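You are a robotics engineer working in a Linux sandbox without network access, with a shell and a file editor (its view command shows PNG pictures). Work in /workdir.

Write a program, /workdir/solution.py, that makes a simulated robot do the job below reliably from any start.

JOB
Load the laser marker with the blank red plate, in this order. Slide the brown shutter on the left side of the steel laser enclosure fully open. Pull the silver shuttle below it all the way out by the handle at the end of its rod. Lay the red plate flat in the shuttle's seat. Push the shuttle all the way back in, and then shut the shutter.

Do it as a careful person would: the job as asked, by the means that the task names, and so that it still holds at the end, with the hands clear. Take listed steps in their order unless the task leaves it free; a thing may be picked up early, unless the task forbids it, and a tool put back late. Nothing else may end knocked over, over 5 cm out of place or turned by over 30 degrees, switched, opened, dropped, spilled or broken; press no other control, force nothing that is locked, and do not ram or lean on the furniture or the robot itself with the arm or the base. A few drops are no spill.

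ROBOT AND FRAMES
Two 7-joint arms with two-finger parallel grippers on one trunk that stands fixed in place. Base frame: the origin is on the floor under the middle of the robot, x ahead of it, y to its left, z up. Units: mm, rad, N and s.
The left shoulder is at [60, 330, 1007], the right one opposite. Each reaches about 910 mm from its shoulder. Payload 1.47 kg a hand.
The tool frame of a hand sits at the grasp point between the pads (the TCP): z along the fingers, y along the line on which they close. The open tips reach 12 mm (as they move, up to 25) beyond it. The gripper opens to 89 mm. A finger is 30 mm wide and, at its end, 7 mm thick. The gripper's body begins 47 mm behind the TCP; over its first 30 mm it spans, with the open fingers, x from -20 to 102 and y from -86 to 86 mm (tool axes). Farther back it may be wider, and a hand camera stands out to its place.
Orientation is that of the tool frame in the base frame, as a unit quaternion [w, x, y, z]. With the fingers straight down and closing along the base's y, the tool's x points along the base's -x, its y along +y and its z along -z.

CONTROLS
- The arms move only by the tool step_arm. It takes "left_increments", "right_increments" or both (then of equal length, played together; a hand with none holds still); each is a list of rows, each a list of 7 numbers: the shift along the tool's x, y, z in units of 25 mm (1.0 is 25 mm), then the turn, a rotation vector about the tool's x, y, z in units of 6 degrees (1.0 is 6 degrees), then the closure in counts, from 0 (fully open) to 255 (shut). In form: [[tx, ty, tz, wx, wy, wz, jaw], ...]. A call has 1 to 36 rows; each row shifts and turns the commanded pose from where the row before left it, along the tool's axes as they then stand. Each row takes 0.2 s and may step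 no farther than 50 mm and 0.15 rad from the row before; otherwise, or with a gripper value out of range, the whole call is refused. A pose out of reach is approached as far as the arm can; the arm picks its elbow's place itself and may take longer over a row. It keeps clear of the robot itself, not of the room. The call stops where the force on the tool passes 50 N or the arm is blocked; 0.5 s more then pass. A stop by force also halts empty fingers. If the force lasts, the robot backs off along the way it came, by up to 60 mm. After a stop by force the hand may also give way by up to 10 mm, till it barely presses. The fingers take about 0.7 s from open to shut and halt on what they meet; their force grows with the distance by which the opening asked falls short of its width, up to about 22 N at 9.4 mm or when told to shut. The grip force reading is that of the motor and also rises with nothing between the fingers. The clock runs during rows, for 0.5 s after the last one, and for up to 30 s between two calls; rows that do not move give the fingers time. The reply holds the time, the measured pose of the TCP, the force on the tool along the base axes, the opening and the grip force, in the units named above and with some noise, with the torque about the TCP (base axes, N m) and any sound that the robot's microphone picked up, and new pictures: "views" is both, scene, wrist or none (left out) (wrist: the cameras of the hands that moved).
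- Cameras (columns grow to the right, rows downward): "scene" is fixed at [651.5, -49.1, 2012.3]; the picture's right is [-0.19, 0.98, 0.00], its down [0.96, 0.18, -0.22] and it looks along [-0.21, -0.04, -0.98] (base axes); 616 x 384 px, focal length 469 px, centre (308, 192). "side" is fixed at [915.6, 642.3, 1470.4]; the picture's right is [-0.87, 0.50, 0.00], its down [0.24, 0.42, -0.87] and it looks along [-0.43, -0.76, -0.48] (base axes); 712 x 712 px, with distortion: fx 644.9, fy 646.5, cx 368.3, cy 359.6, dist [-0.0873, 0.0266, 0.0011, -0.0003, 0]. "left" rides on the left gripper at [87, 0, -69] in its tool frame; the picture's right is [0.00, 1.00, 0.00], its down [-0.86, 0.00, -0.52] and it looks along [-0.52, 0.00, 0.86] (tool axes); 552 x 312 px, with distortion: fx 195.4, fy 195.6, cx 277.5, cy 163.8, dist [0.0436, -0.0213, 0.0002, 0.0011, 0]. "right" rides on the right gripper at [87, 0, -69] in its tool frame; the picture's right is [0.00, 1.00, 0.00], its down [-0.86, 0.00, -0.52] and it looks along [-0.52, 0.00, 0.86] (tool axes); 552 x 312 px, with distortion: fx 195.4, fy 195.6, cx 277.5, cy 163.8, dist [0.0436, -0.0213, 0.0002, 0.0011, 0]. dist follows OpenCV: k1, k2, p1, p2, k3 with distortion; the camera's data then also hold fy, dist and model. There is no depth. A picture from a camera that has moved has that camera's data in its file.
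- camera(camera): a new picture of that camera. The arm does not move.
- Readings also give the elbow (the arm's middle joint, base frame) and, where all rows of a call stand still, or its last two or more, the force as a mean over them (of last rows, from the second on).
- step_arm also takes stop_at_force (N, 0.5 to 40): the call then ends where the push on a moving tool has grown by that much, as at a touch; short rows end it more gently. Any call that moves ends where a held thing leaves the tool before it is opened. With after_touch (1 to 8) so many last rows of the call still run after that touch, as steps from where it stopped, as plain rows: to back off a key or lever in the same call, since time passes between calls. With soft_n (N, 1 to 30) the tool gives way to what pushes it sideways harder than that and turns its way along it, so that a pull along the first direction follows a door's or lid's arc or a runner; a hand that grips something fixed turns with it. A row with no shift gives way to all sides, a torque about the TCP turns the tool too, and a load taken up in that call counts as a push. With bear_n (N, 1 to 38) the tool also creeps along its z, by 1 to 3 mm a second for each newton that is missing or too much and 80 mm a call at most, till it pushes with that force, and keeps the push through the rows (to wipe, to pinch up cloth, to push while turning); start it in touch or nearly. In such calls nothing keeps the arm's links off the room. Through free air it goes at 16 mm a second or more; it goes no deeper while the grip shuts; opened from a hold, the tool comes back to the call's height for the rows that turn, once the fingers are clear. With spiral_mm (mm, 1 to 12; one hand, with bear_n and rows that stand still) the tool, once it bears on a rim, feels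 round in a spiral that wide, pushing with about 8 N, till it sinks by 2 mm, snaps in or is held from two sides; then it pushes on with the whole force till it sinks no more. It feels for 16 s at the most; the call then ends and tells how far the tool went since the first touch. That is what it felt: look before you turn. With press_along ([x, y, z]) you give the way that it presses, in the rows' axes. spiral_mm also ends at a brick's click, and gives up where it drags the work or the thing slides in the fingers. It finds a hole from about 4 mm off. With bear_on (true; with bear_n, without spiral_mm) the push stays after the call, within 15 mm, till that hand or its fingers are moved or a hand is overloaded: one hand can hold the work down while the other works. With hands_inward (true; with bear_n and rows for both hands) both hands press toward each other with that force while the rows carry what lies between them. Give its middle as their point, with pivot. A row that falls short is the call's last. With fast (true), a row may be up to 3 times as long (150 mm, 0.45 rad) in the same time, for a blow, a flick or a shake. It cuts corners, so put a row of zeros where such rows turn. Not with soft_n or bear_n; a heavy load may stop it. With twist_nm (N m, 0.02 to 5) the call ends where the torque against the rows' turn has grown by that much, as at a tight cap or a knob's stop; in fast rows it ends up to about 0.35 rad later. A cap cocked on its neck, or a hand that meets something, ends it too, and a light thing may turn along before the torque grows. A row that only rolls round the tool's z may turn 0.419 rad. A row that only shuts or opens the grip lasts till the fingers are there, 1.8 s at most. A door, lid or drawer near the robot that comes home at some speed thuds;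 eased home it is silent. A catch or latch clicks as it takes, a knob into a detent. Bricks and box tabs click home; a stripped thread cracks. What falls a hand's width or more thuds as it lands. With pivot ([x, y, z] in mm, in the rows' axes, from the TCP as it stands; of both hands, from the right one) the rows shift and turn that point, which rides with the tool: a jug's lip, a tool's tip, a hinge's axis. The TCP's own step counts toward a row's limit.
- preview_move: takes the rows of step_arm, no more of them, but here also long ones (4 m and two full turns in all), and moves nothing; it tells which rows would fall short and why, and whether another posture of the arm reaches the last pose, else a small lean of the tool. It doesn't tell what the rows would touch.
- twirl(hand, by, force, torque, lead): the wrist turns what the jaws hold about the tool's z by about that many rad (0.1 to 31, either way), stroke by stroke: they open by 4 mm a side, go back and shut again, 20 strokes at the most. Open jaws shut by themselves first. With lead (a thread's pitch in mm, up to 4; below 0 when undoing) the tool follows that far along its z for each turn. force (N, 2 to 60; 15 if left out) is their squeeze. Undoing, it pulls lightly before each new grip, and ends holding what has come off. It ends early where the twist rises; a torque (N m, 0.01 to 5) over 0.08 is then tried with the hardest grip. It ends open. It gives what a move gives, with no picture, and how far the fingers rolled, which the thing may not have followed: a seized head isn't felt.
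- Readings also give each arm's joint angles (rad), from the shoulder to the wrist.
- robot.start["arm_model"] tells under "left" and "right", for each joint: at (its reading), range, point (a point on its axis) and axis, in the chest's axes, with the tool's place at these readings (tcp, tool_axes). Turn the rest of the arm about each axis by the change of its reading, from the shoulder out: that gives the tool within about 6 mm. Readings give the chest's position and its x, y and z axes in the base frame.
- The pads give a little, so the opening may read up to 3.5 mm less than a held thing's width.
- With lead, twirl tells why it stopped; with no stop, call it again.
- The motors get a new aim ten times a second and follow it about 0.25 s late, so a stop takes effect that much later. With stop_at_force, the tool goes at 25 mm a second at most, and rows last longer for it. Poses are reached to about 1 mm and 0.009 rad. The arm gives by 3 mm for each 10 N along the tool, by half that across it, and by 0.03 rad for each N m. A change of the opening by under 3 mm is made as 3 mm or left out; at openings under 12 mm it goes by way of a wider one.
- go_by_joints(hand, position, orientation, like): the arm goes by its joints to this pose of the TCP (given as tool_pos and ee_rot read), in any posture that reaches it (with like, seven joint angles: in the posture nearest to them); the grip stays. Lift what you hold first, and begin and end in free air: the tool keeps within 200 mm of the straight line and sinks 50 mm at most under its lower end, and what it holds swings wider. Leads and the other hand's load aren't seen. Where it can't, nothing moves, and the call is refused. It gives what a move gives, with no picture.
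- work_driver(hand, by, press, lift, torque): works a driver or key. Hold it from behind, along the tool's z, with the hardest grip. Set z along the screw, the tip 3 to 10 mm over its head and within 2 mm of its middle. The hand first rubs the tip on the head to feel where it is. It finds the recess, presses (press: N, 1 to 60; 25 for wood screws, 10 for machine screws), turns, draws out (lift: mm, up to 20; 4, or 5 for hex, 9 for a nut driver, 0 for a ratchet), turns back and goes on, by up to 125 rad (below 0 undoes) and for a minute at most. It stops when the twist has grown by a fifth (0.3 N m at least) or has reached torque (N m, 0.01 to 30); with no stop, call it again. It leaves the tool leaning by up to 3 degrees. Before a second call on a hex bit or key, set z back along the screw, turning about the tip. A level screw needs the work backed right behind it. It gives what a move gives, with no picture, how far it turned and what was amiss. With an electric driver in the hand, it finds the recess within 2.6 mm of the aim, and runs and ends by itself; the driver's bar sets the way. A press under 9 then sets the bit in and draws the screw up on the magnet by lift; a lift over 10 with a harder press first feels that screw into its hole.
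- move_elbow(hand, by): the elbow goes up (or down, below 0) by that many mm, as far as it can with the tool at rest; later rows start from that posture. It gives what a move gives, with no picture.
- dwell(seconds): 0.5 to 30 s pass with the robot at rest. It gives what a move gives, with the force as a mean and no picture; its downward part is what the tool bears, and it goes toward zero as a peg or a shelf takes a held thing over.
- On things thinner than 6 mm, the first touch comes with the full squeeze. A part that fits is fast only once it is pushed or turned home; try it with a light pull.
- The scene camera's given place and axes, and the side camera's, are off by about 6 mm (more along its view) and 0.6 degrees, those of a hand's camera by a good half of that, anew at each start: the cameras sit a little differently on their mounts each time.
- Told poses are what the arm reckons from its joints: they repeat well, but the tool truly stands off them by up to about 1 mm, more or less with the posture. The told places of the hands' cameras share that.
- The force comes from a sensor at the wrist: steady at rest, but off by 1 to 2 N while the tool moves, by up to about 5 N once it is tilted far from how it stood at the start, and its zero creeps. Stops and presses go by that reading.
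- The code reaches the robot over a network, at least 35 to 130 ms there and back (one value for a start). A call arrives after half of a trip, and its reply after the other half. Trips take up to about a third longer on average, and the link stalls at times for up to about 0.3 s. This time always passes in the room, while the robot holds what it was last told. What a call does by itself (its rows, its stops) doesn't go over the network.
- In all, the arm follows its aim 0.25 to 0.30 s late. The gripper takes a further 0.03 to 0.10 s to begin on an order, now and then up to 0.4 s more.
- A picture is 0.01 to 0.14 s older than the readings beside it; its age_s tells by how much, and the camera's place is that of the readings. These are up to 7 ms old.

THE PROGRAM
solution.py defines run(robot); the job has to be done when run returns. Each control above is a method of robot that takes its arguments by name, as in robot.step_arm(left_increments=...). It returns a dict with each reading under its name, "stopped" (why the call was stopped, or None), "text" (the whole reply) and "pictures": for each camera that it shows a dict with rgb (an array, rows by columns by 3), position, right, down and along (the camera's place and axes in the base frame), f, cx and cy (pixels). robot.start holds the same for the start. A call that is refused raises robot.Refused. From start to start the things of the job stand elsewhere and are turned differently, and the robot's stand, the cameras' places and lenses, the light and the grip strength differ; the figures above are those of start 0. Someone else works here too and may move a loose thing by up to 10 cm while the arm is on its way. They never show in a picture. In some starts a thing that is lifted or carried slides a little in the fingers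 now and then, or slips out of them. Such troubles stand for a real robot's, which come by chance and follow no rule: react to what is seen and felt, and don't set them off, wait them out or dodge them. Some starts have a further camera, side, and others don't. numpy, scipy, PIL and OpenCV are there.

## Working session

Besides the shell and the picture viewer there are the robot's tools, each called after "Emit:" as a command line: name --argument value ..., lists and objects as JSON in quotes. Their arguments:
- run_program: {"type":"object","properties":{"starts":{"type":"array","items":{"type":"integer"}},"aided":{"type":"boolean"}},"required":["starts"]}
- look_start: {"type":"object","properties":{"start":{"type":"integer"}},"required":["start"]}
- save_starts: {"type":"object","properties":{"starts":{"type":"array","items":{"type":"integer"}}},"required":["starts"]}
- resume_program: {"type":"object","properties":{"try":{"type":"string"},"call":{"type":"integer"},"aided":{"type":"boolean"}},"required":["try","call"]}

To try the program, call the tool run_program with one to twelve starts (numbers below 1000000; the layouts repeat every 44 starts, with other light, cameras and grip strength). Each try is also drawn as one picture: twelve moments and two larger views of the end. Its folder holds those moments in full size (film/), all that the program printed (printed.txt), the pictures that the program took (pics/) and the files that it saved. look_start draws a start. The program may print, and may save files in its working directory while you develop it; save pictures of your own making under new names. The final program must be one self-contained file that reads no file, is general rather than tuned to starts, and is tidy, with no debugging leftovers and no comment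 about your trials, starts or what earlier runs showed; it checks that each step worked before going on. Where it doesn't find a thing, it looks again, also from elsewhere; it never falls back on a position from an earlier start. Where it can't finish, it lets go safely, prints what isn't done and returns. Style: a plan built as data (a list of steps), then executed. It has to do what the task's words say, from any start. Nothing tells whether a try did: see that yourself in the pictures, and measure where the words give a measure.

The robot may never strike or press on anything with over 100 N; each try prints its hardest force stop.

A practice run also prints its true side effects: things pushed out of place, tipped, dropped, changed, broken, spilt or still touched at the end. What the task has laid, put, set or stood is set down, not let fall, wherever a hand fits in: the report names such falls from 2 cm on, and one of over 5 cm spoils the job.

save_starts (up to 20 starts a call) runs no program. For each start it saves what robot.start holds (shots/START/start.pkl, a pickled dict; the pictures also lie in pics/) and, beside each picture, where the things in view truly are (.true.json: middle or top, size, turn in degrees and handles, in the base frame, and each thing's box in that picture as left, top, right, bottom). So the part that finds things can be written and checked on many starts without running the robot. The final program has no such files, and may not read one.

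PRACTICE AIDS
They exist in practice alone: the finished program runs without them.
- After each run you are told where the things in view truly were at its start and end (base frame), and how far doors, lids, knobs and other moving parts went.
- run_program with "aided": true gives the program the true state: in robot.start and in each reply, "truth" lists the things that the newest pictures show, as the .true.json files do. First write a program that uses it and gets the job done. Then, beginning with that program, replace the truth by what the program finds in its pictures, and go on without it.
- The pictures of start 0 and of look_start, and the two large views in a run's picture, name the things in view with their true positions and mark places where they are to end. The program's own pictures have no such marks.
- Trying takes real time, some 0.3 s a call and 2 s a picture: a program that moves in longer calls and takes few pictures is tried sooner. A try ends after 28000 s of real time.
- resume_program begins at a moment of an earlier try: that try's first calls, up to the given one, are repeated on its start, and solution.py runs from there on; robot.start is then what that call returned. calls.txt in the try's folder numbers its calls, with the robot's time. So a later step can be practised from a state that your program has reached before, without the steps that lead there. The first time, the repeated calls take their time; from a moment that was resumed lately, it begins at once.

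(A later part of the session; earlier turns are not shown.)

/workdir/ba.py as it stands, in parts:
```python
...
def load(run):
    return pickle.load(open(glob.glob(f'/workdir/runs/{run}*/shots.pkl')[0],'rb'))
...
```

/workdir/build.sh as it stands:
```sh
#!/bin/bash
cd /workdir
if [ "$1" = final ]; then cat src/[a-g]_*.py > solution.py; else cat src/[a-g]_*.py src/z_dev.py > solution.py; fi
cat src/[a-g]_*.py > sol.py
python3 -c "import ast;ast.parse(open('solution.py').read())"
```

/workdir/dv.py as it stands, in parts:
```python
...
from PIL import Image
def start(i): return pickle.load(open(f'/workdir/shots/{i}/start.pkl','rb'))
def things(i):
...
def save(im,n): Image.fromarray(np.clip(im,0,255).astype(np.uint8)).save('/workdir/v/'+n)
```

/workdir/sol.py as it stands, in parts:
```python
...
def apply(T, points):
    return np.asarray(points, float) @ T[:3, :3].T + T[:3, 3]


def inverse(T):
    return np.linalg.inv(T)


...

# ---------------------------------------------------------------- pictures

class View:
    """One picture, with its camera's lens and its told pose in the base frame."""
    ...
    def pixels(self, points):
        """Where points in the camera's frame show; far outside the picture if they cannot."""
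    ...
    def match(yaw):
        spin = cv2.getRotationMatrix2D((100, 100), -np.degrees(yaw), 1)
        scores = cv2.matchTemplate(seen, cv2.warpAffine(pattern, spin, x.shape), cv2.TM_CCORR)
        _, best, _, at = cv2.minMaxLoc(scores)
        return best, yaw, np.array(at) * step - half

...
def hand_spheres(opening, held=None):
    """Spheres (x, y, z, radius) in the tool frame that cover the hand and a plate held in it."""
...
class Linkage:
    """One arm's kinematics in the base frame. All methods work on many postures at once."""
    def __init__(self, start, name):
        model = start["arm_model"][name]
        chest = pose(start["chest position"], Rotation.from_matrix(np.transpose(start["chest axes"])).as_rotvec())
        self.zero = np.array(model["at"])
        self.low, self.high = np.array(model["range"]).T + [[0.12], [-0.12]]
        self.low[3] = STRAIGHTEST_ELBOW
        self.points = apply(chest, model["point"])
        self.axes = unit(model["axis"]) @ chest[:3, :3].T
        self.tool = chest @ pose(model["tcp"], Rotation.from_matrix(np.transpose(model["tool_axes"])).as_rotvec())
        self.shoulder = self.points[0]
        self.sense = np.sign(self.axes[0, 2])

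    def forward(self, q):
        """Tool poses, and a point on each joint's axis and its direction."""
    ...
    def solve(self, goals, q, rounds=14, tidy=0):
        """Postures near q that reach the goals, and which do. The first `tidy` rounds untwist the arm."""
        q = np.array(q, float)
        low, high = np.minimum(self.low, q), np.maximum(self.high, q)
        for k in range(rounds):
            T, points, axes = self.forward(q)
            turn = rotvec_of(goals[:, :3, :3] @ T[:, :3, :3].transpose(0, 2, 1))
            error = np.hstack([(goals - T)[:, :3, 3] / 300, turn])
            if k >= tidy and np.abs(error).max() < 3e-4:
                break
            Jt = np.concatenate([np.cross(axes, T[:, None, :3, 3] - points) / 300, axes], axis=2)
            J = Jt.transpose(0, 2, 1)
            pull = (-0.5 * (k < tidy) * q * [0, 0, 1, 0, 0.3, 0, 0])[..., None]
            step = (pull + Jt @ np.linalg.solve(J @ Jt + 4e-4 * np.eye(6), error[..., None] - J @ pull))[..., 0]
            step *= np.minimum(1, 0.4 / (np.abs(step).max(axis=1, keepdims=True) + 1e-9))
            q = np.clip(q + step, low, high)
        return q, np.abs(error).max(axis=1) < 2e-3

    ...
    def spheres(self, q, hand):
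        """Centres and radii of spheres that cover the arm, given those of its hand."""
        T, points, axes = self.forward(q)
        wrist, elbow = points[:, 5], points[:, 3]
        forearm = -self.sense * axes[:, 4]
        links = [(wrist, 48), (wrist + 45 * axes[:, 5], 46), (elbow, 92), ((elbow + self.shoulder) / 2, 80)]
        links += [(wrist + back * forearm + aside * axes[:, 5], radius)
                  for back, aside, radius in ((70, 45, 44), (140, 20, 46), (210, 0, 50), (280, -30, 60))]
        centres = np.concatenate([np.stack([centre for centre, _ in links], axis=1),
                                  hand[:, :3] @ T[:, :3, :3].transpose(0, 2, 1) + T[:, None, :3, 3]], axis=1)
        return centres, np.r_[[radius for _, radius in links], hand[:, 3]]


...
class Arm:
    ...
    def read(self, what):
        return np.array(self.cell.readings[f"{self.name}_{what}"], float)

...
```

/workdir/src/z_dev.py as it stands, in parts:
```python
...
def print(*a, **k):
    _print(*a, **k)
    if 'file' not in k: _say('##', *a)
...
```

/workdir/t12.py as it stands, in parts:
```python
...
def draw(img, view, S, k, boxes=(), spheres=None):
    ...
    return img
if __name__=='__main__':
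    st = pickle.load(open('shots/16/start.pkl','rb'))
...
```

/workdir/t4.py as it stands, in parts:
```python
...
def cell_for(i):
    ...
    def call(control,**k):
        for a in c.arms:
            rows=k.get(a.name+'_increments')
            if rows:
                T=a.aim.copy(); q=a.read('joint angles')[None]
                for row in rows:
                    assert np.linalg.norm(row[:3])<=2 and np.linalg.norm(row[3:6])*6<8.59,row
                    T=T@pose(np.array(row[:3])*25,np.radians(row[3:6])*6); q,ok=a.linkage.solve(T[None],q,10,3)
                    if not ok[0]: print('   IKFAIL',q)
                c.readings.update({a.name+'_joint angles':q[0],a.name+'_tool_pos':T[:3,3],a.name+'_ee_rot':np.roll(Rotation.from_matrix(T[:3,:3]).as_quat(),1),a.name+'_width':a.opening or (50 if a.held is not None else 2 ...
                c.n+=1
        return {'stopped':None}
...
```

View /workdir/v/a.png

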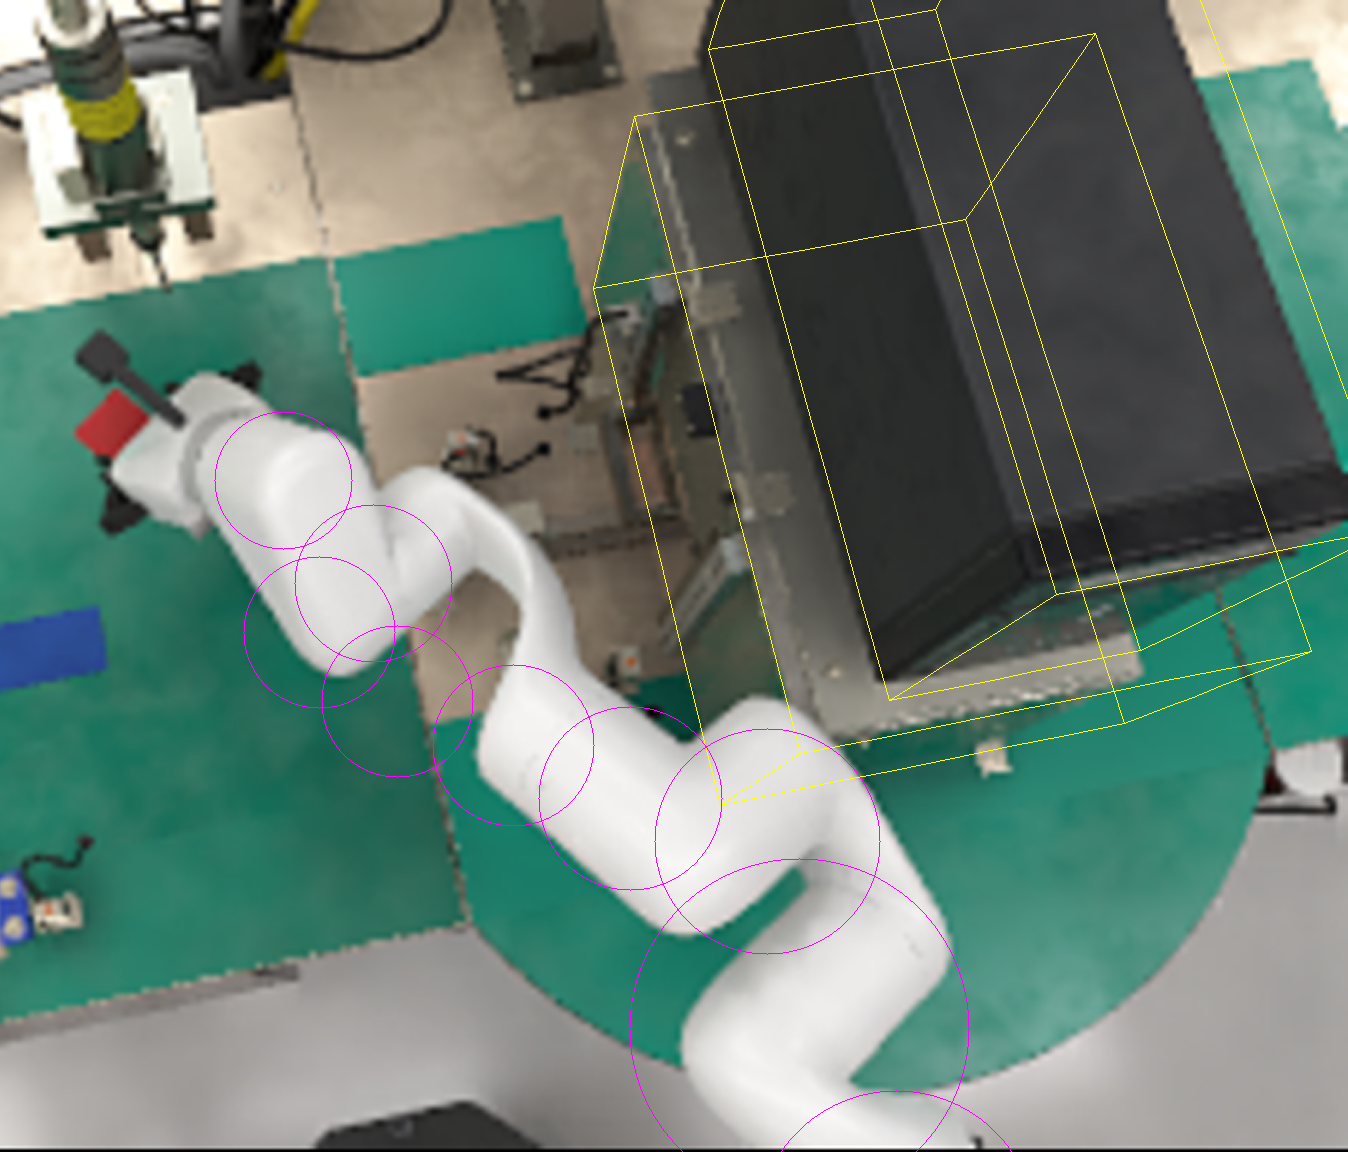

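View /workdir/v/b.png

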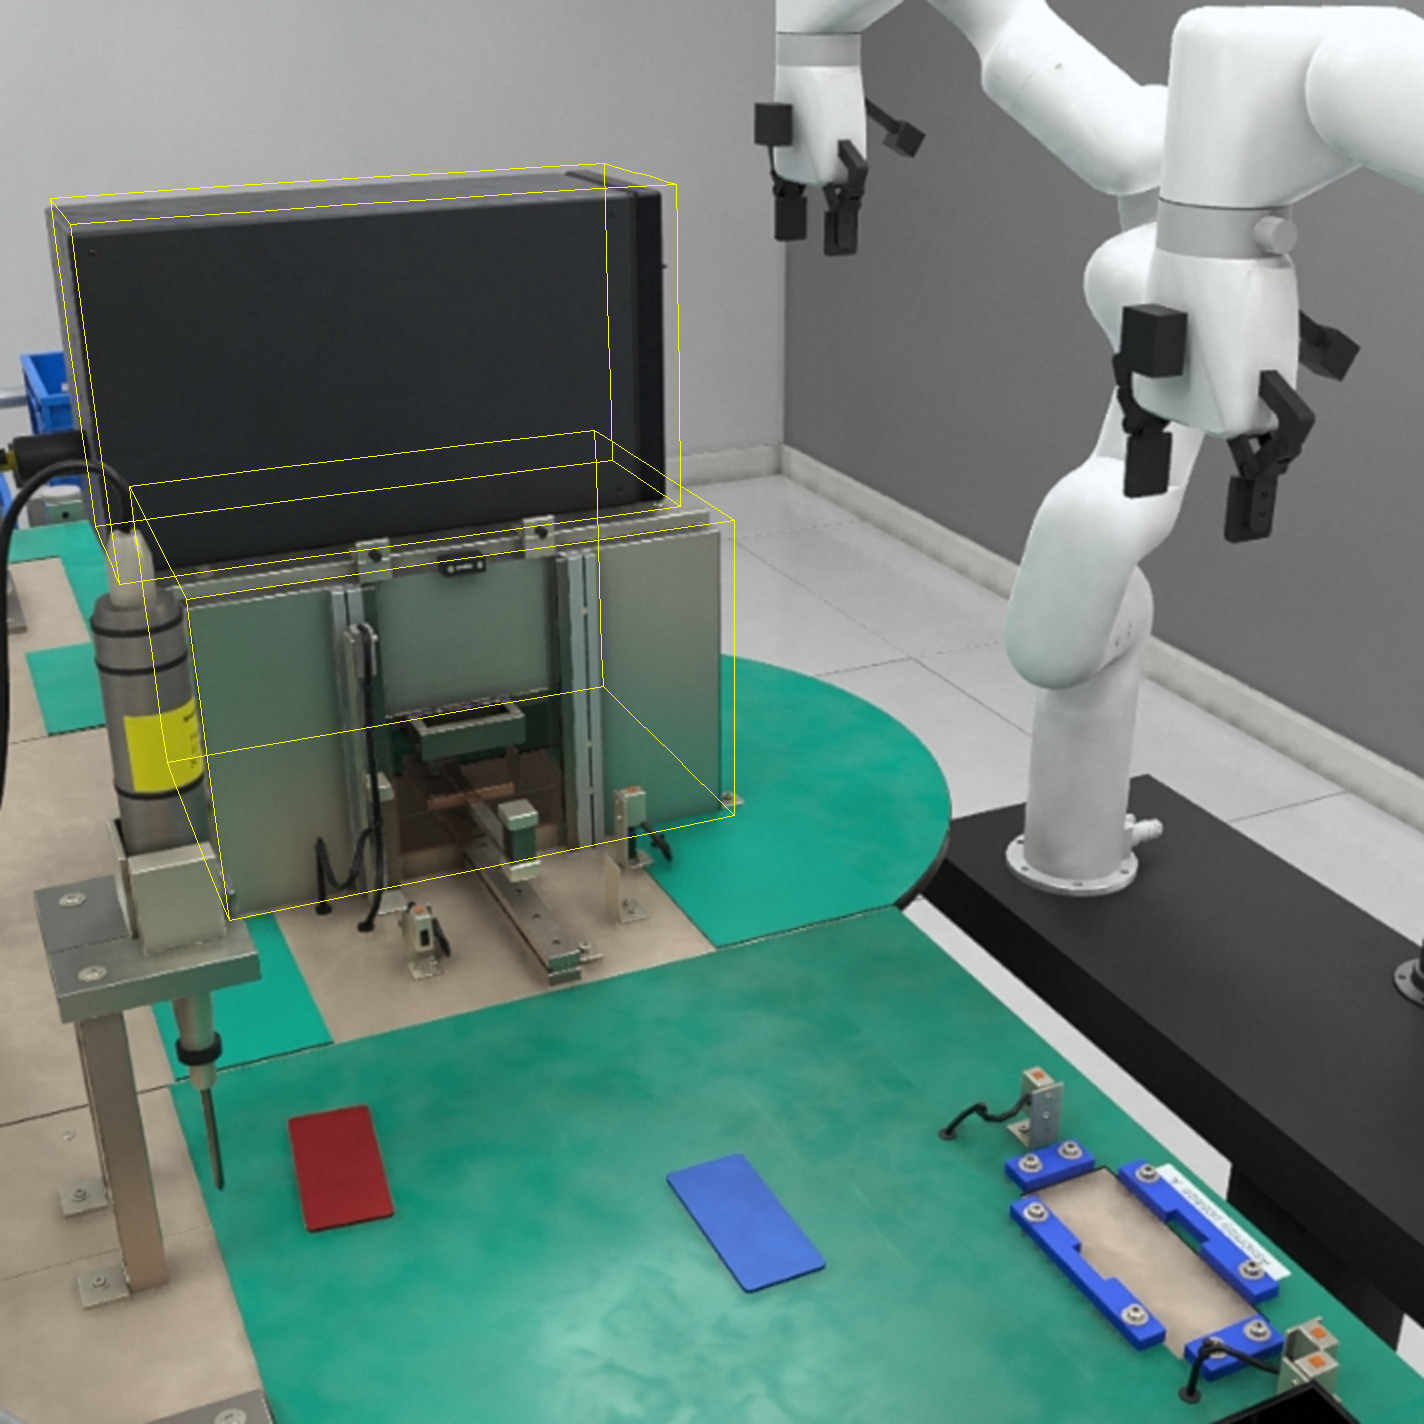

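```bash
cd /workdir && cat > t13.py <<'EOF'
import pickle, numpy as np, cv2, sys
from PIL import Image
from sol import *
def skel(img, view, k, L, q):
    cam = inverse(view.pose)
    T, pts, ax = L.forward(np.array(q))
    def px(p): return tuple(((view.pixels(apply(cam, np.array(p,float)[None]))[0]+0.5)*k-0.5).round().astype(int).tolist())
    for i,(p,a) in enumerate(zip(pts[0],ax[0])):
        u,v = px(p), px(p+80*a)
        if min(*u,*v)>-90*k:
            cv2.arrowedLine(img,u,v,(255,0,255),2); cv2.putText(img,str(i+1),v,0,0.8,(255,0,0),2)
    return img
if __name__=='__main__':
    ims=[]
    for i in map(int,sys.argv[1:]):
        st = pickle.load(open(f'shots/{i}/start.pkl','rb'))
        if 'side' not in st['pictures']: continue
        v = View(st['pictures']['side'])
        im = cv2.resize(st['pictures']['side']['rgb'], None, fx=1.5, fy=1.5, interpolation=cv2.INTER_CUBIC)
        for n in ('left','right'): skel(im, v, 1.5, Linkage(st,n), st[n+'_joint angles'])
        ims.append(im)
    Image.fromarray(np.hstack(ims)).save('v/a.png')
    print(st['arm_model']['right'])
EOF
python3 t13.py 0 16; python3 - <<'EOF'
import pickle,glob
for i in range(44):
    st=pickle.load(open(f'/workdir/shots/{i}/start.pkl','rb'))
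    print(i, [(k,[round(x) for x in p['position']]) for k,p in st['pictures'].items() if k in('scene','side')])
EOF
```

```text
{'at': [-1.00897, -0.23684, 0.02199, 1.19764, 0.00541, 2.18253, 2.15758], 'range': [[-3.05433, 3.05433], [-2.02458, 2.05949], [-3.05433, 3.05433], [-0.05236, 3.15905], [-3.05433, 3.05433], [-1.65806, 3.10669], [-3.05433, 3.05433]], 'point': [[60.0, -330.0, 0.0], [60.0, -330.0, 0.0], [23.4, -271.8, 284.8], [51.5, -314.4, 297.1], [182.8, -510.9, 556.9], [182.8, -510.9, 556.9], [224.7, -574.1, 459.7]], 'axis': [[0.0, 0.0, 1.0], [0.8462, 0.5328, 0.0], [-0.125, 0.1985, 0.9721], [0.8347, 0.5507, -0.0052], [0.4539, -0.6825, 0.5729], [0.8329, 0.5534, -0.0007], [-0.0016, 0.0011, -1.0]], 'slides': [False, False, False, False, False, False, False], 'tcp': [224.5, -573.9, 309.9], 'tool_axes': [[-1.0, 0.0005, 0.0016], [0.0005, 1.0, 0.0011], [-0.0016, 0.0011, -1.0]]}
0 [('scene', [652, -49, 2012]), ('side', [916, 642, 1470])]
1 [('scene', [624, -228, 1974]), ('side', [437, 921, 1397])]
2 [('scene', [823, -51, 2203]), ('side', [833, 432, 1319])]
3 [('scene', [474, -48, 2321]), ('side', [824, 558, 1364])]
4 [('scene', [412, -173, 2009]), ('side', [499, 603, 1451])]
5 [('scene', [436, -115, 1933]), ('side', [787, 552, 1260])]
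6 [('scene', [858, -109, 1997]), ('side', [1175, 859, 1559])]
7 [('scene', [691, -131, 2287]), ('side', [760, 474, 1327])]
8 [('scene', [390, -91, 2012]), ('side', [929, 607, 1338])]
9 [('scene', [602, -96, 2307]), ('side', [862, 798, 1599])]
10 [('scene', [461, -186, 1934]), ('side', [350, 497, 1398])]
11 [('scene', [248, -101, 1916]), ('side', [813, 559, 1443])]
12 [('scene', [378, -164, 1992]), ('side', [792, 532, 1485])]
13 [('scene', [636, -129, 1914]), ('side', [991, 764, 1425])]
14 [('scene', [849, -284, 1933]), ('side', [662, 515, 1344])]
15 [('scene', [890, -16, 2238]), ('side', [1002, 779, 1419])]
16 [('scene', [364, -53, 2043]), ('side', [1007, 898, 1562])]
17 [('scene', [635, -84, 2041]), ('side', [507, 782, 1384])]
18 [('scene', [1015, -131, 2288]), ('side', [1037, 813, 1460])]
19 [('scene', [300, -103, 2308]), ('side', [931, 448, 1347])]
20 [('scene', [793, -94, 2289]), ('side', [992, 411, 1342])]
21 [('scene', [859, -97, 2267]), ('side', [984, 419, 1343])]
22 [('scene', [633, -97, 2046]), ('side', [964, 671, 1413])]
23 [('scene', [878, -110, 1955]), ('side', [427, 982, 1634])]
24 [('scene', [685, -178, 1949]), ('side', [630, 945, 1302])]
25 [('scene', [609, -225, 1917]), ('side', [418, 471, 1256])]
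26 [('scene', [871, -77, 2292]), ('side', [459, 677, 1436])]
27 [('scene', [403, -638, 2122]), ('side', [1310, -317, 1311])]
28 [('scene', [449, -170, 1984]), ('side', [513, 927, 1409])]
29 [('scene', [695, -149, 1901]), ('side', [672, 504, 1406])]
30 [('scene', [873, -25, 2301]), ('side', [1349, 1128, 1565])]
31 [('scene', [838, -119, 2194]), ('side', [622, 810, 1466])]
32 [('scene', [730, -37, 2073]), ('side', [742, 871, 1424])]
33 [('scene', [782, -347, 1915]), ('side', [394, 503, 1469])]
34 [('scene', [918, -47, 2234]), ('side', [789, 518, 1404])]
35 [('scene', [580, -128, 1988]), ('side', [379, 656, 1431])]
36 [('scene', [302, -90, 2271]), ('side', [733, 460, 1417])]
37 [('scene', [713, -90, 2220]), ('side', [737, 778, 1449])]
38 [('scene', [766, -119, 2021]), ('side', [510, 759, 1450])]
39 [('scene', [598, -108, 2252]), ('side', [392, 500, 1310])]
40 [('scene', [785, -166, 1927]), ('side', [628, 513, 1443])]
41 [('scene', [634, -270, 1962]), ('side', [965, 654, 1481])]
42 [('scene', [418, -133, 2025]), ('side', [804, 918, 1467])]
43 [('scene', [633, -173, 1924]), ('side', [1018, 688, 1530])]
```

View /workdir/v/a.png

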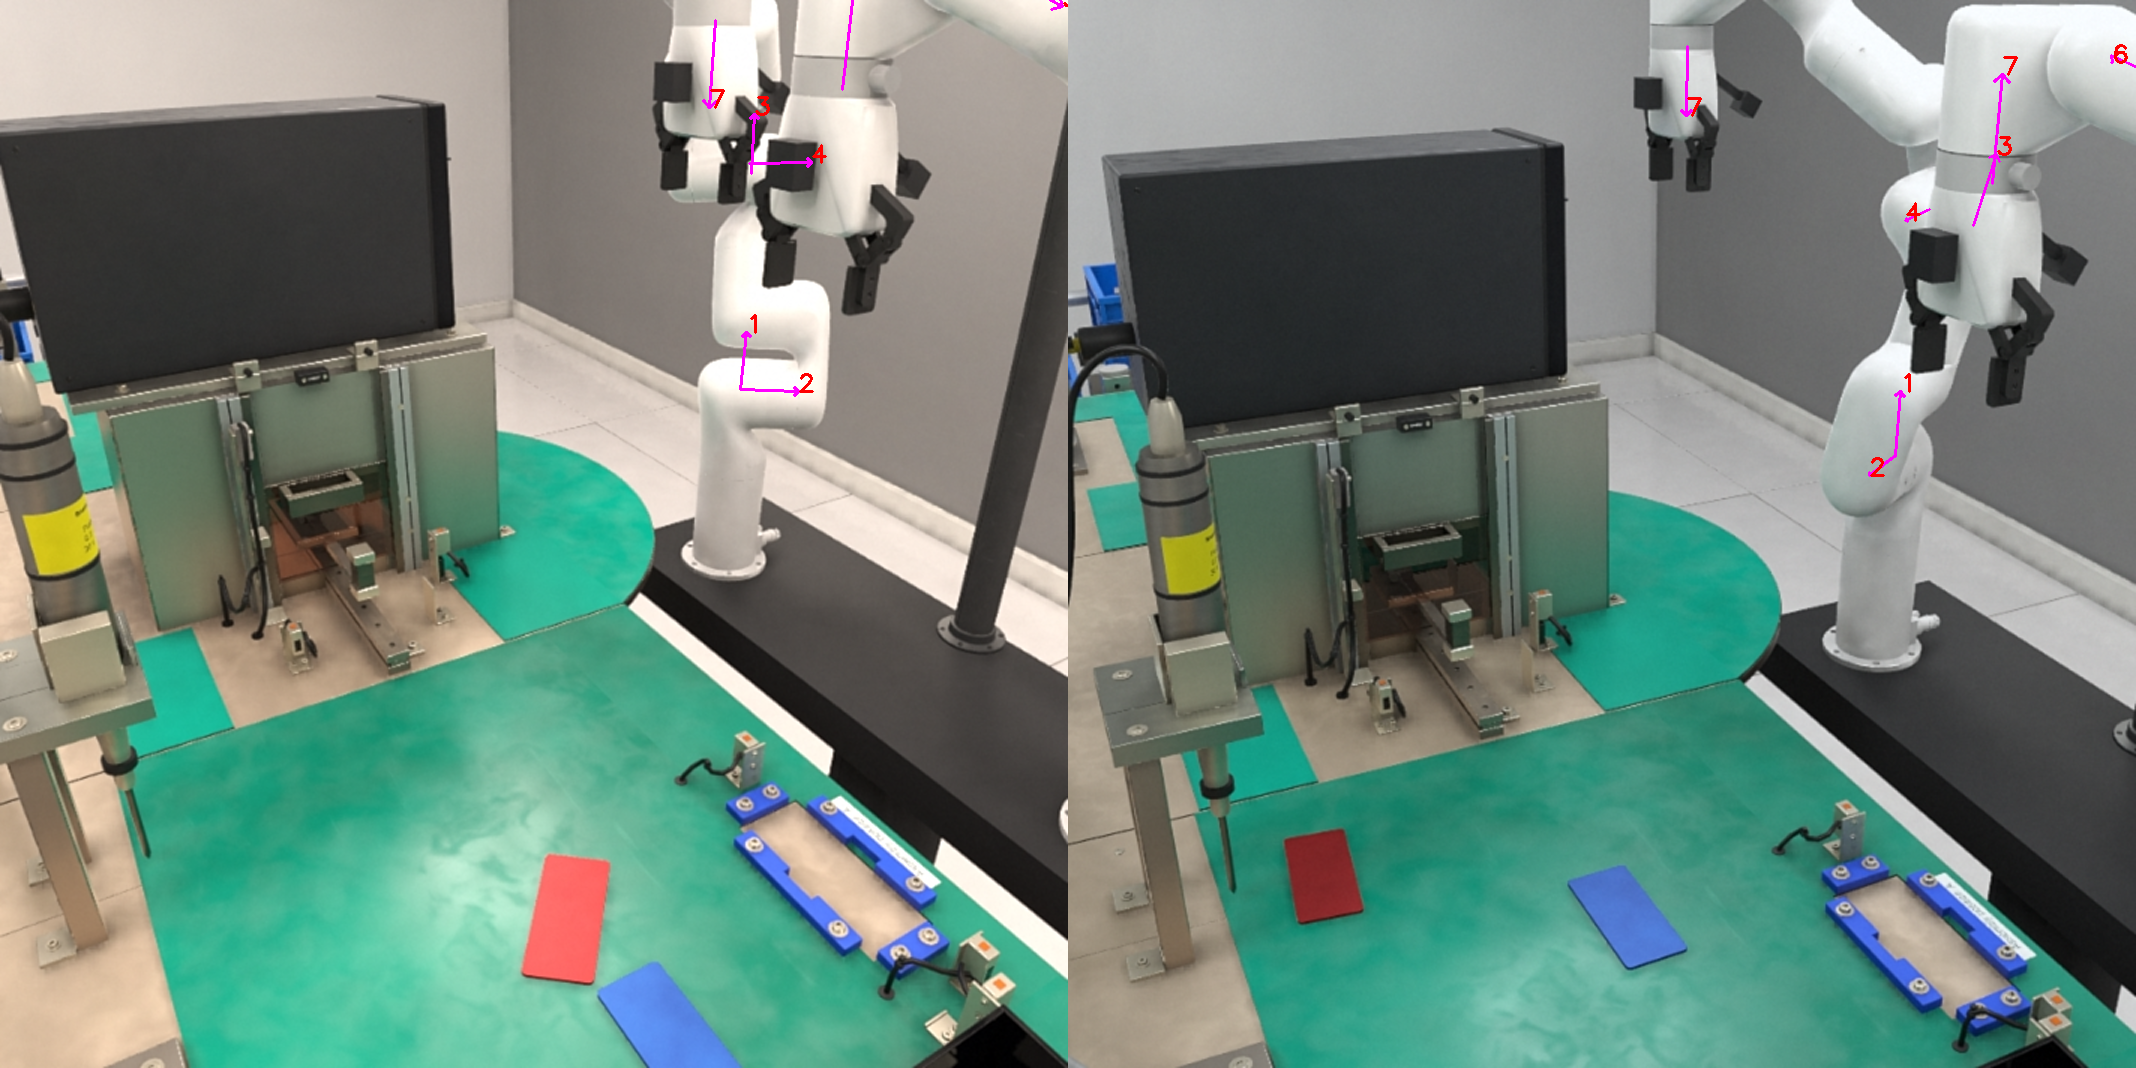

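```bash
cd /workdir && cat > t14.py <<'EOF'
import pickle, numpy as np, cv2, sys, glob, re
from PIL import Image
from sol import *
from t12 import draw
def qs(run, t):
    st = pickle.load(open('shots/%d/start.pkl' % (int(run.split('start')[1])%44),'rb'))
    q = {'l': st['left_joint angles'], 'r': st['right_joint angles']}
    for line in open(f'runs/{run}/log.txt'):
        m = re.match(r'([\d.]+) ([lr]) .* q \[([^\]]*)\]', line)
        if m and float(m[1]) < t + 0.7: q[m[2]] = np.array(m[3].split(), float)
    return st, q
ims=[]
for a in sys.argv[1:]:
    run, n = a.split(':')
    f = sorted(glob.glob(f'runs/{run}/film/*.png'))[int(n)]
    t = float(f.split('_')[-1][:-5])
    st, q = qs(run, t)
    v = View(st['pictures']['scene'])
    h,w = v.rgb.shape[:2]; k=1100/w
    im = cv2.resize(np.array(Image.open(f).convert('RGB')), (1100,int(h*k)), interpolation=cv2.INTER_CUBIC)
    for name in ('left','right'):
        c, r = Linkage(st,name).spheres(np.array(q[name[0]]), hand_spheres(66)[4:7])
        draw(im, v, np.eye(4), k, (), (c[0], r))
    ims.append(np.pad(im,((0,830-im.shape[0]),(0,0),(0,0))))
while len(ims)%2: ims.append(ims[0]*0)
Image.fromarray(np.vstack([np.hstack(ims[k:k+2]) for k in range(0,len(ims),2)])).save('v/a.png')
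EOF
python3 - <<'EOF'
import re
p='/workdir/src/c_arm.py'; s=open(p).read()
old=s[s.index("        T, points, axes = self.forward(q)\n        wrist, elbow"):s.index("        centres = np.concatenate([np.stack")]
new='''        T, points, axes = self.forward(q)
        axes = axes * self.sense
        shoulder, elbow, wrist = points[:, 1], points[:, 3], points[:, 5]
        links = [(shoulder + 130 * axes[:, 2] + 30 * axes[:, 1], 80)]
        links += [(elbow + aside * axes[:, 3], 52) for aside in (-55, 0, 55)]
        links += [(wrist - back * axes[:, 4] + aside * axes[:, 3], radius)
                  for back, aside, radius in ((255, -55, 52), (255, -5, 52), (205, 0, 50), (155, 0, 48))]
        links += [((elbow + wrist - 255 * axes[:, 4]) / 2 - 65 * axes[:, 3], 46)]
        links += [(wrist - back * axes[:, 4] + aside * axes[:, 5], radius)
                  for back, aside, radius in ((110, -40, 40), (60, -60, 38), (0, -45, 46), (0, 5, 48))]
'''
open(p,'w').write(s.replace(old,new))
EOF
./build.sh; python3 t14.py 011_start16:6 011_start16:4 011_start28:6 011_start3:5
```

```text
(no output)
```

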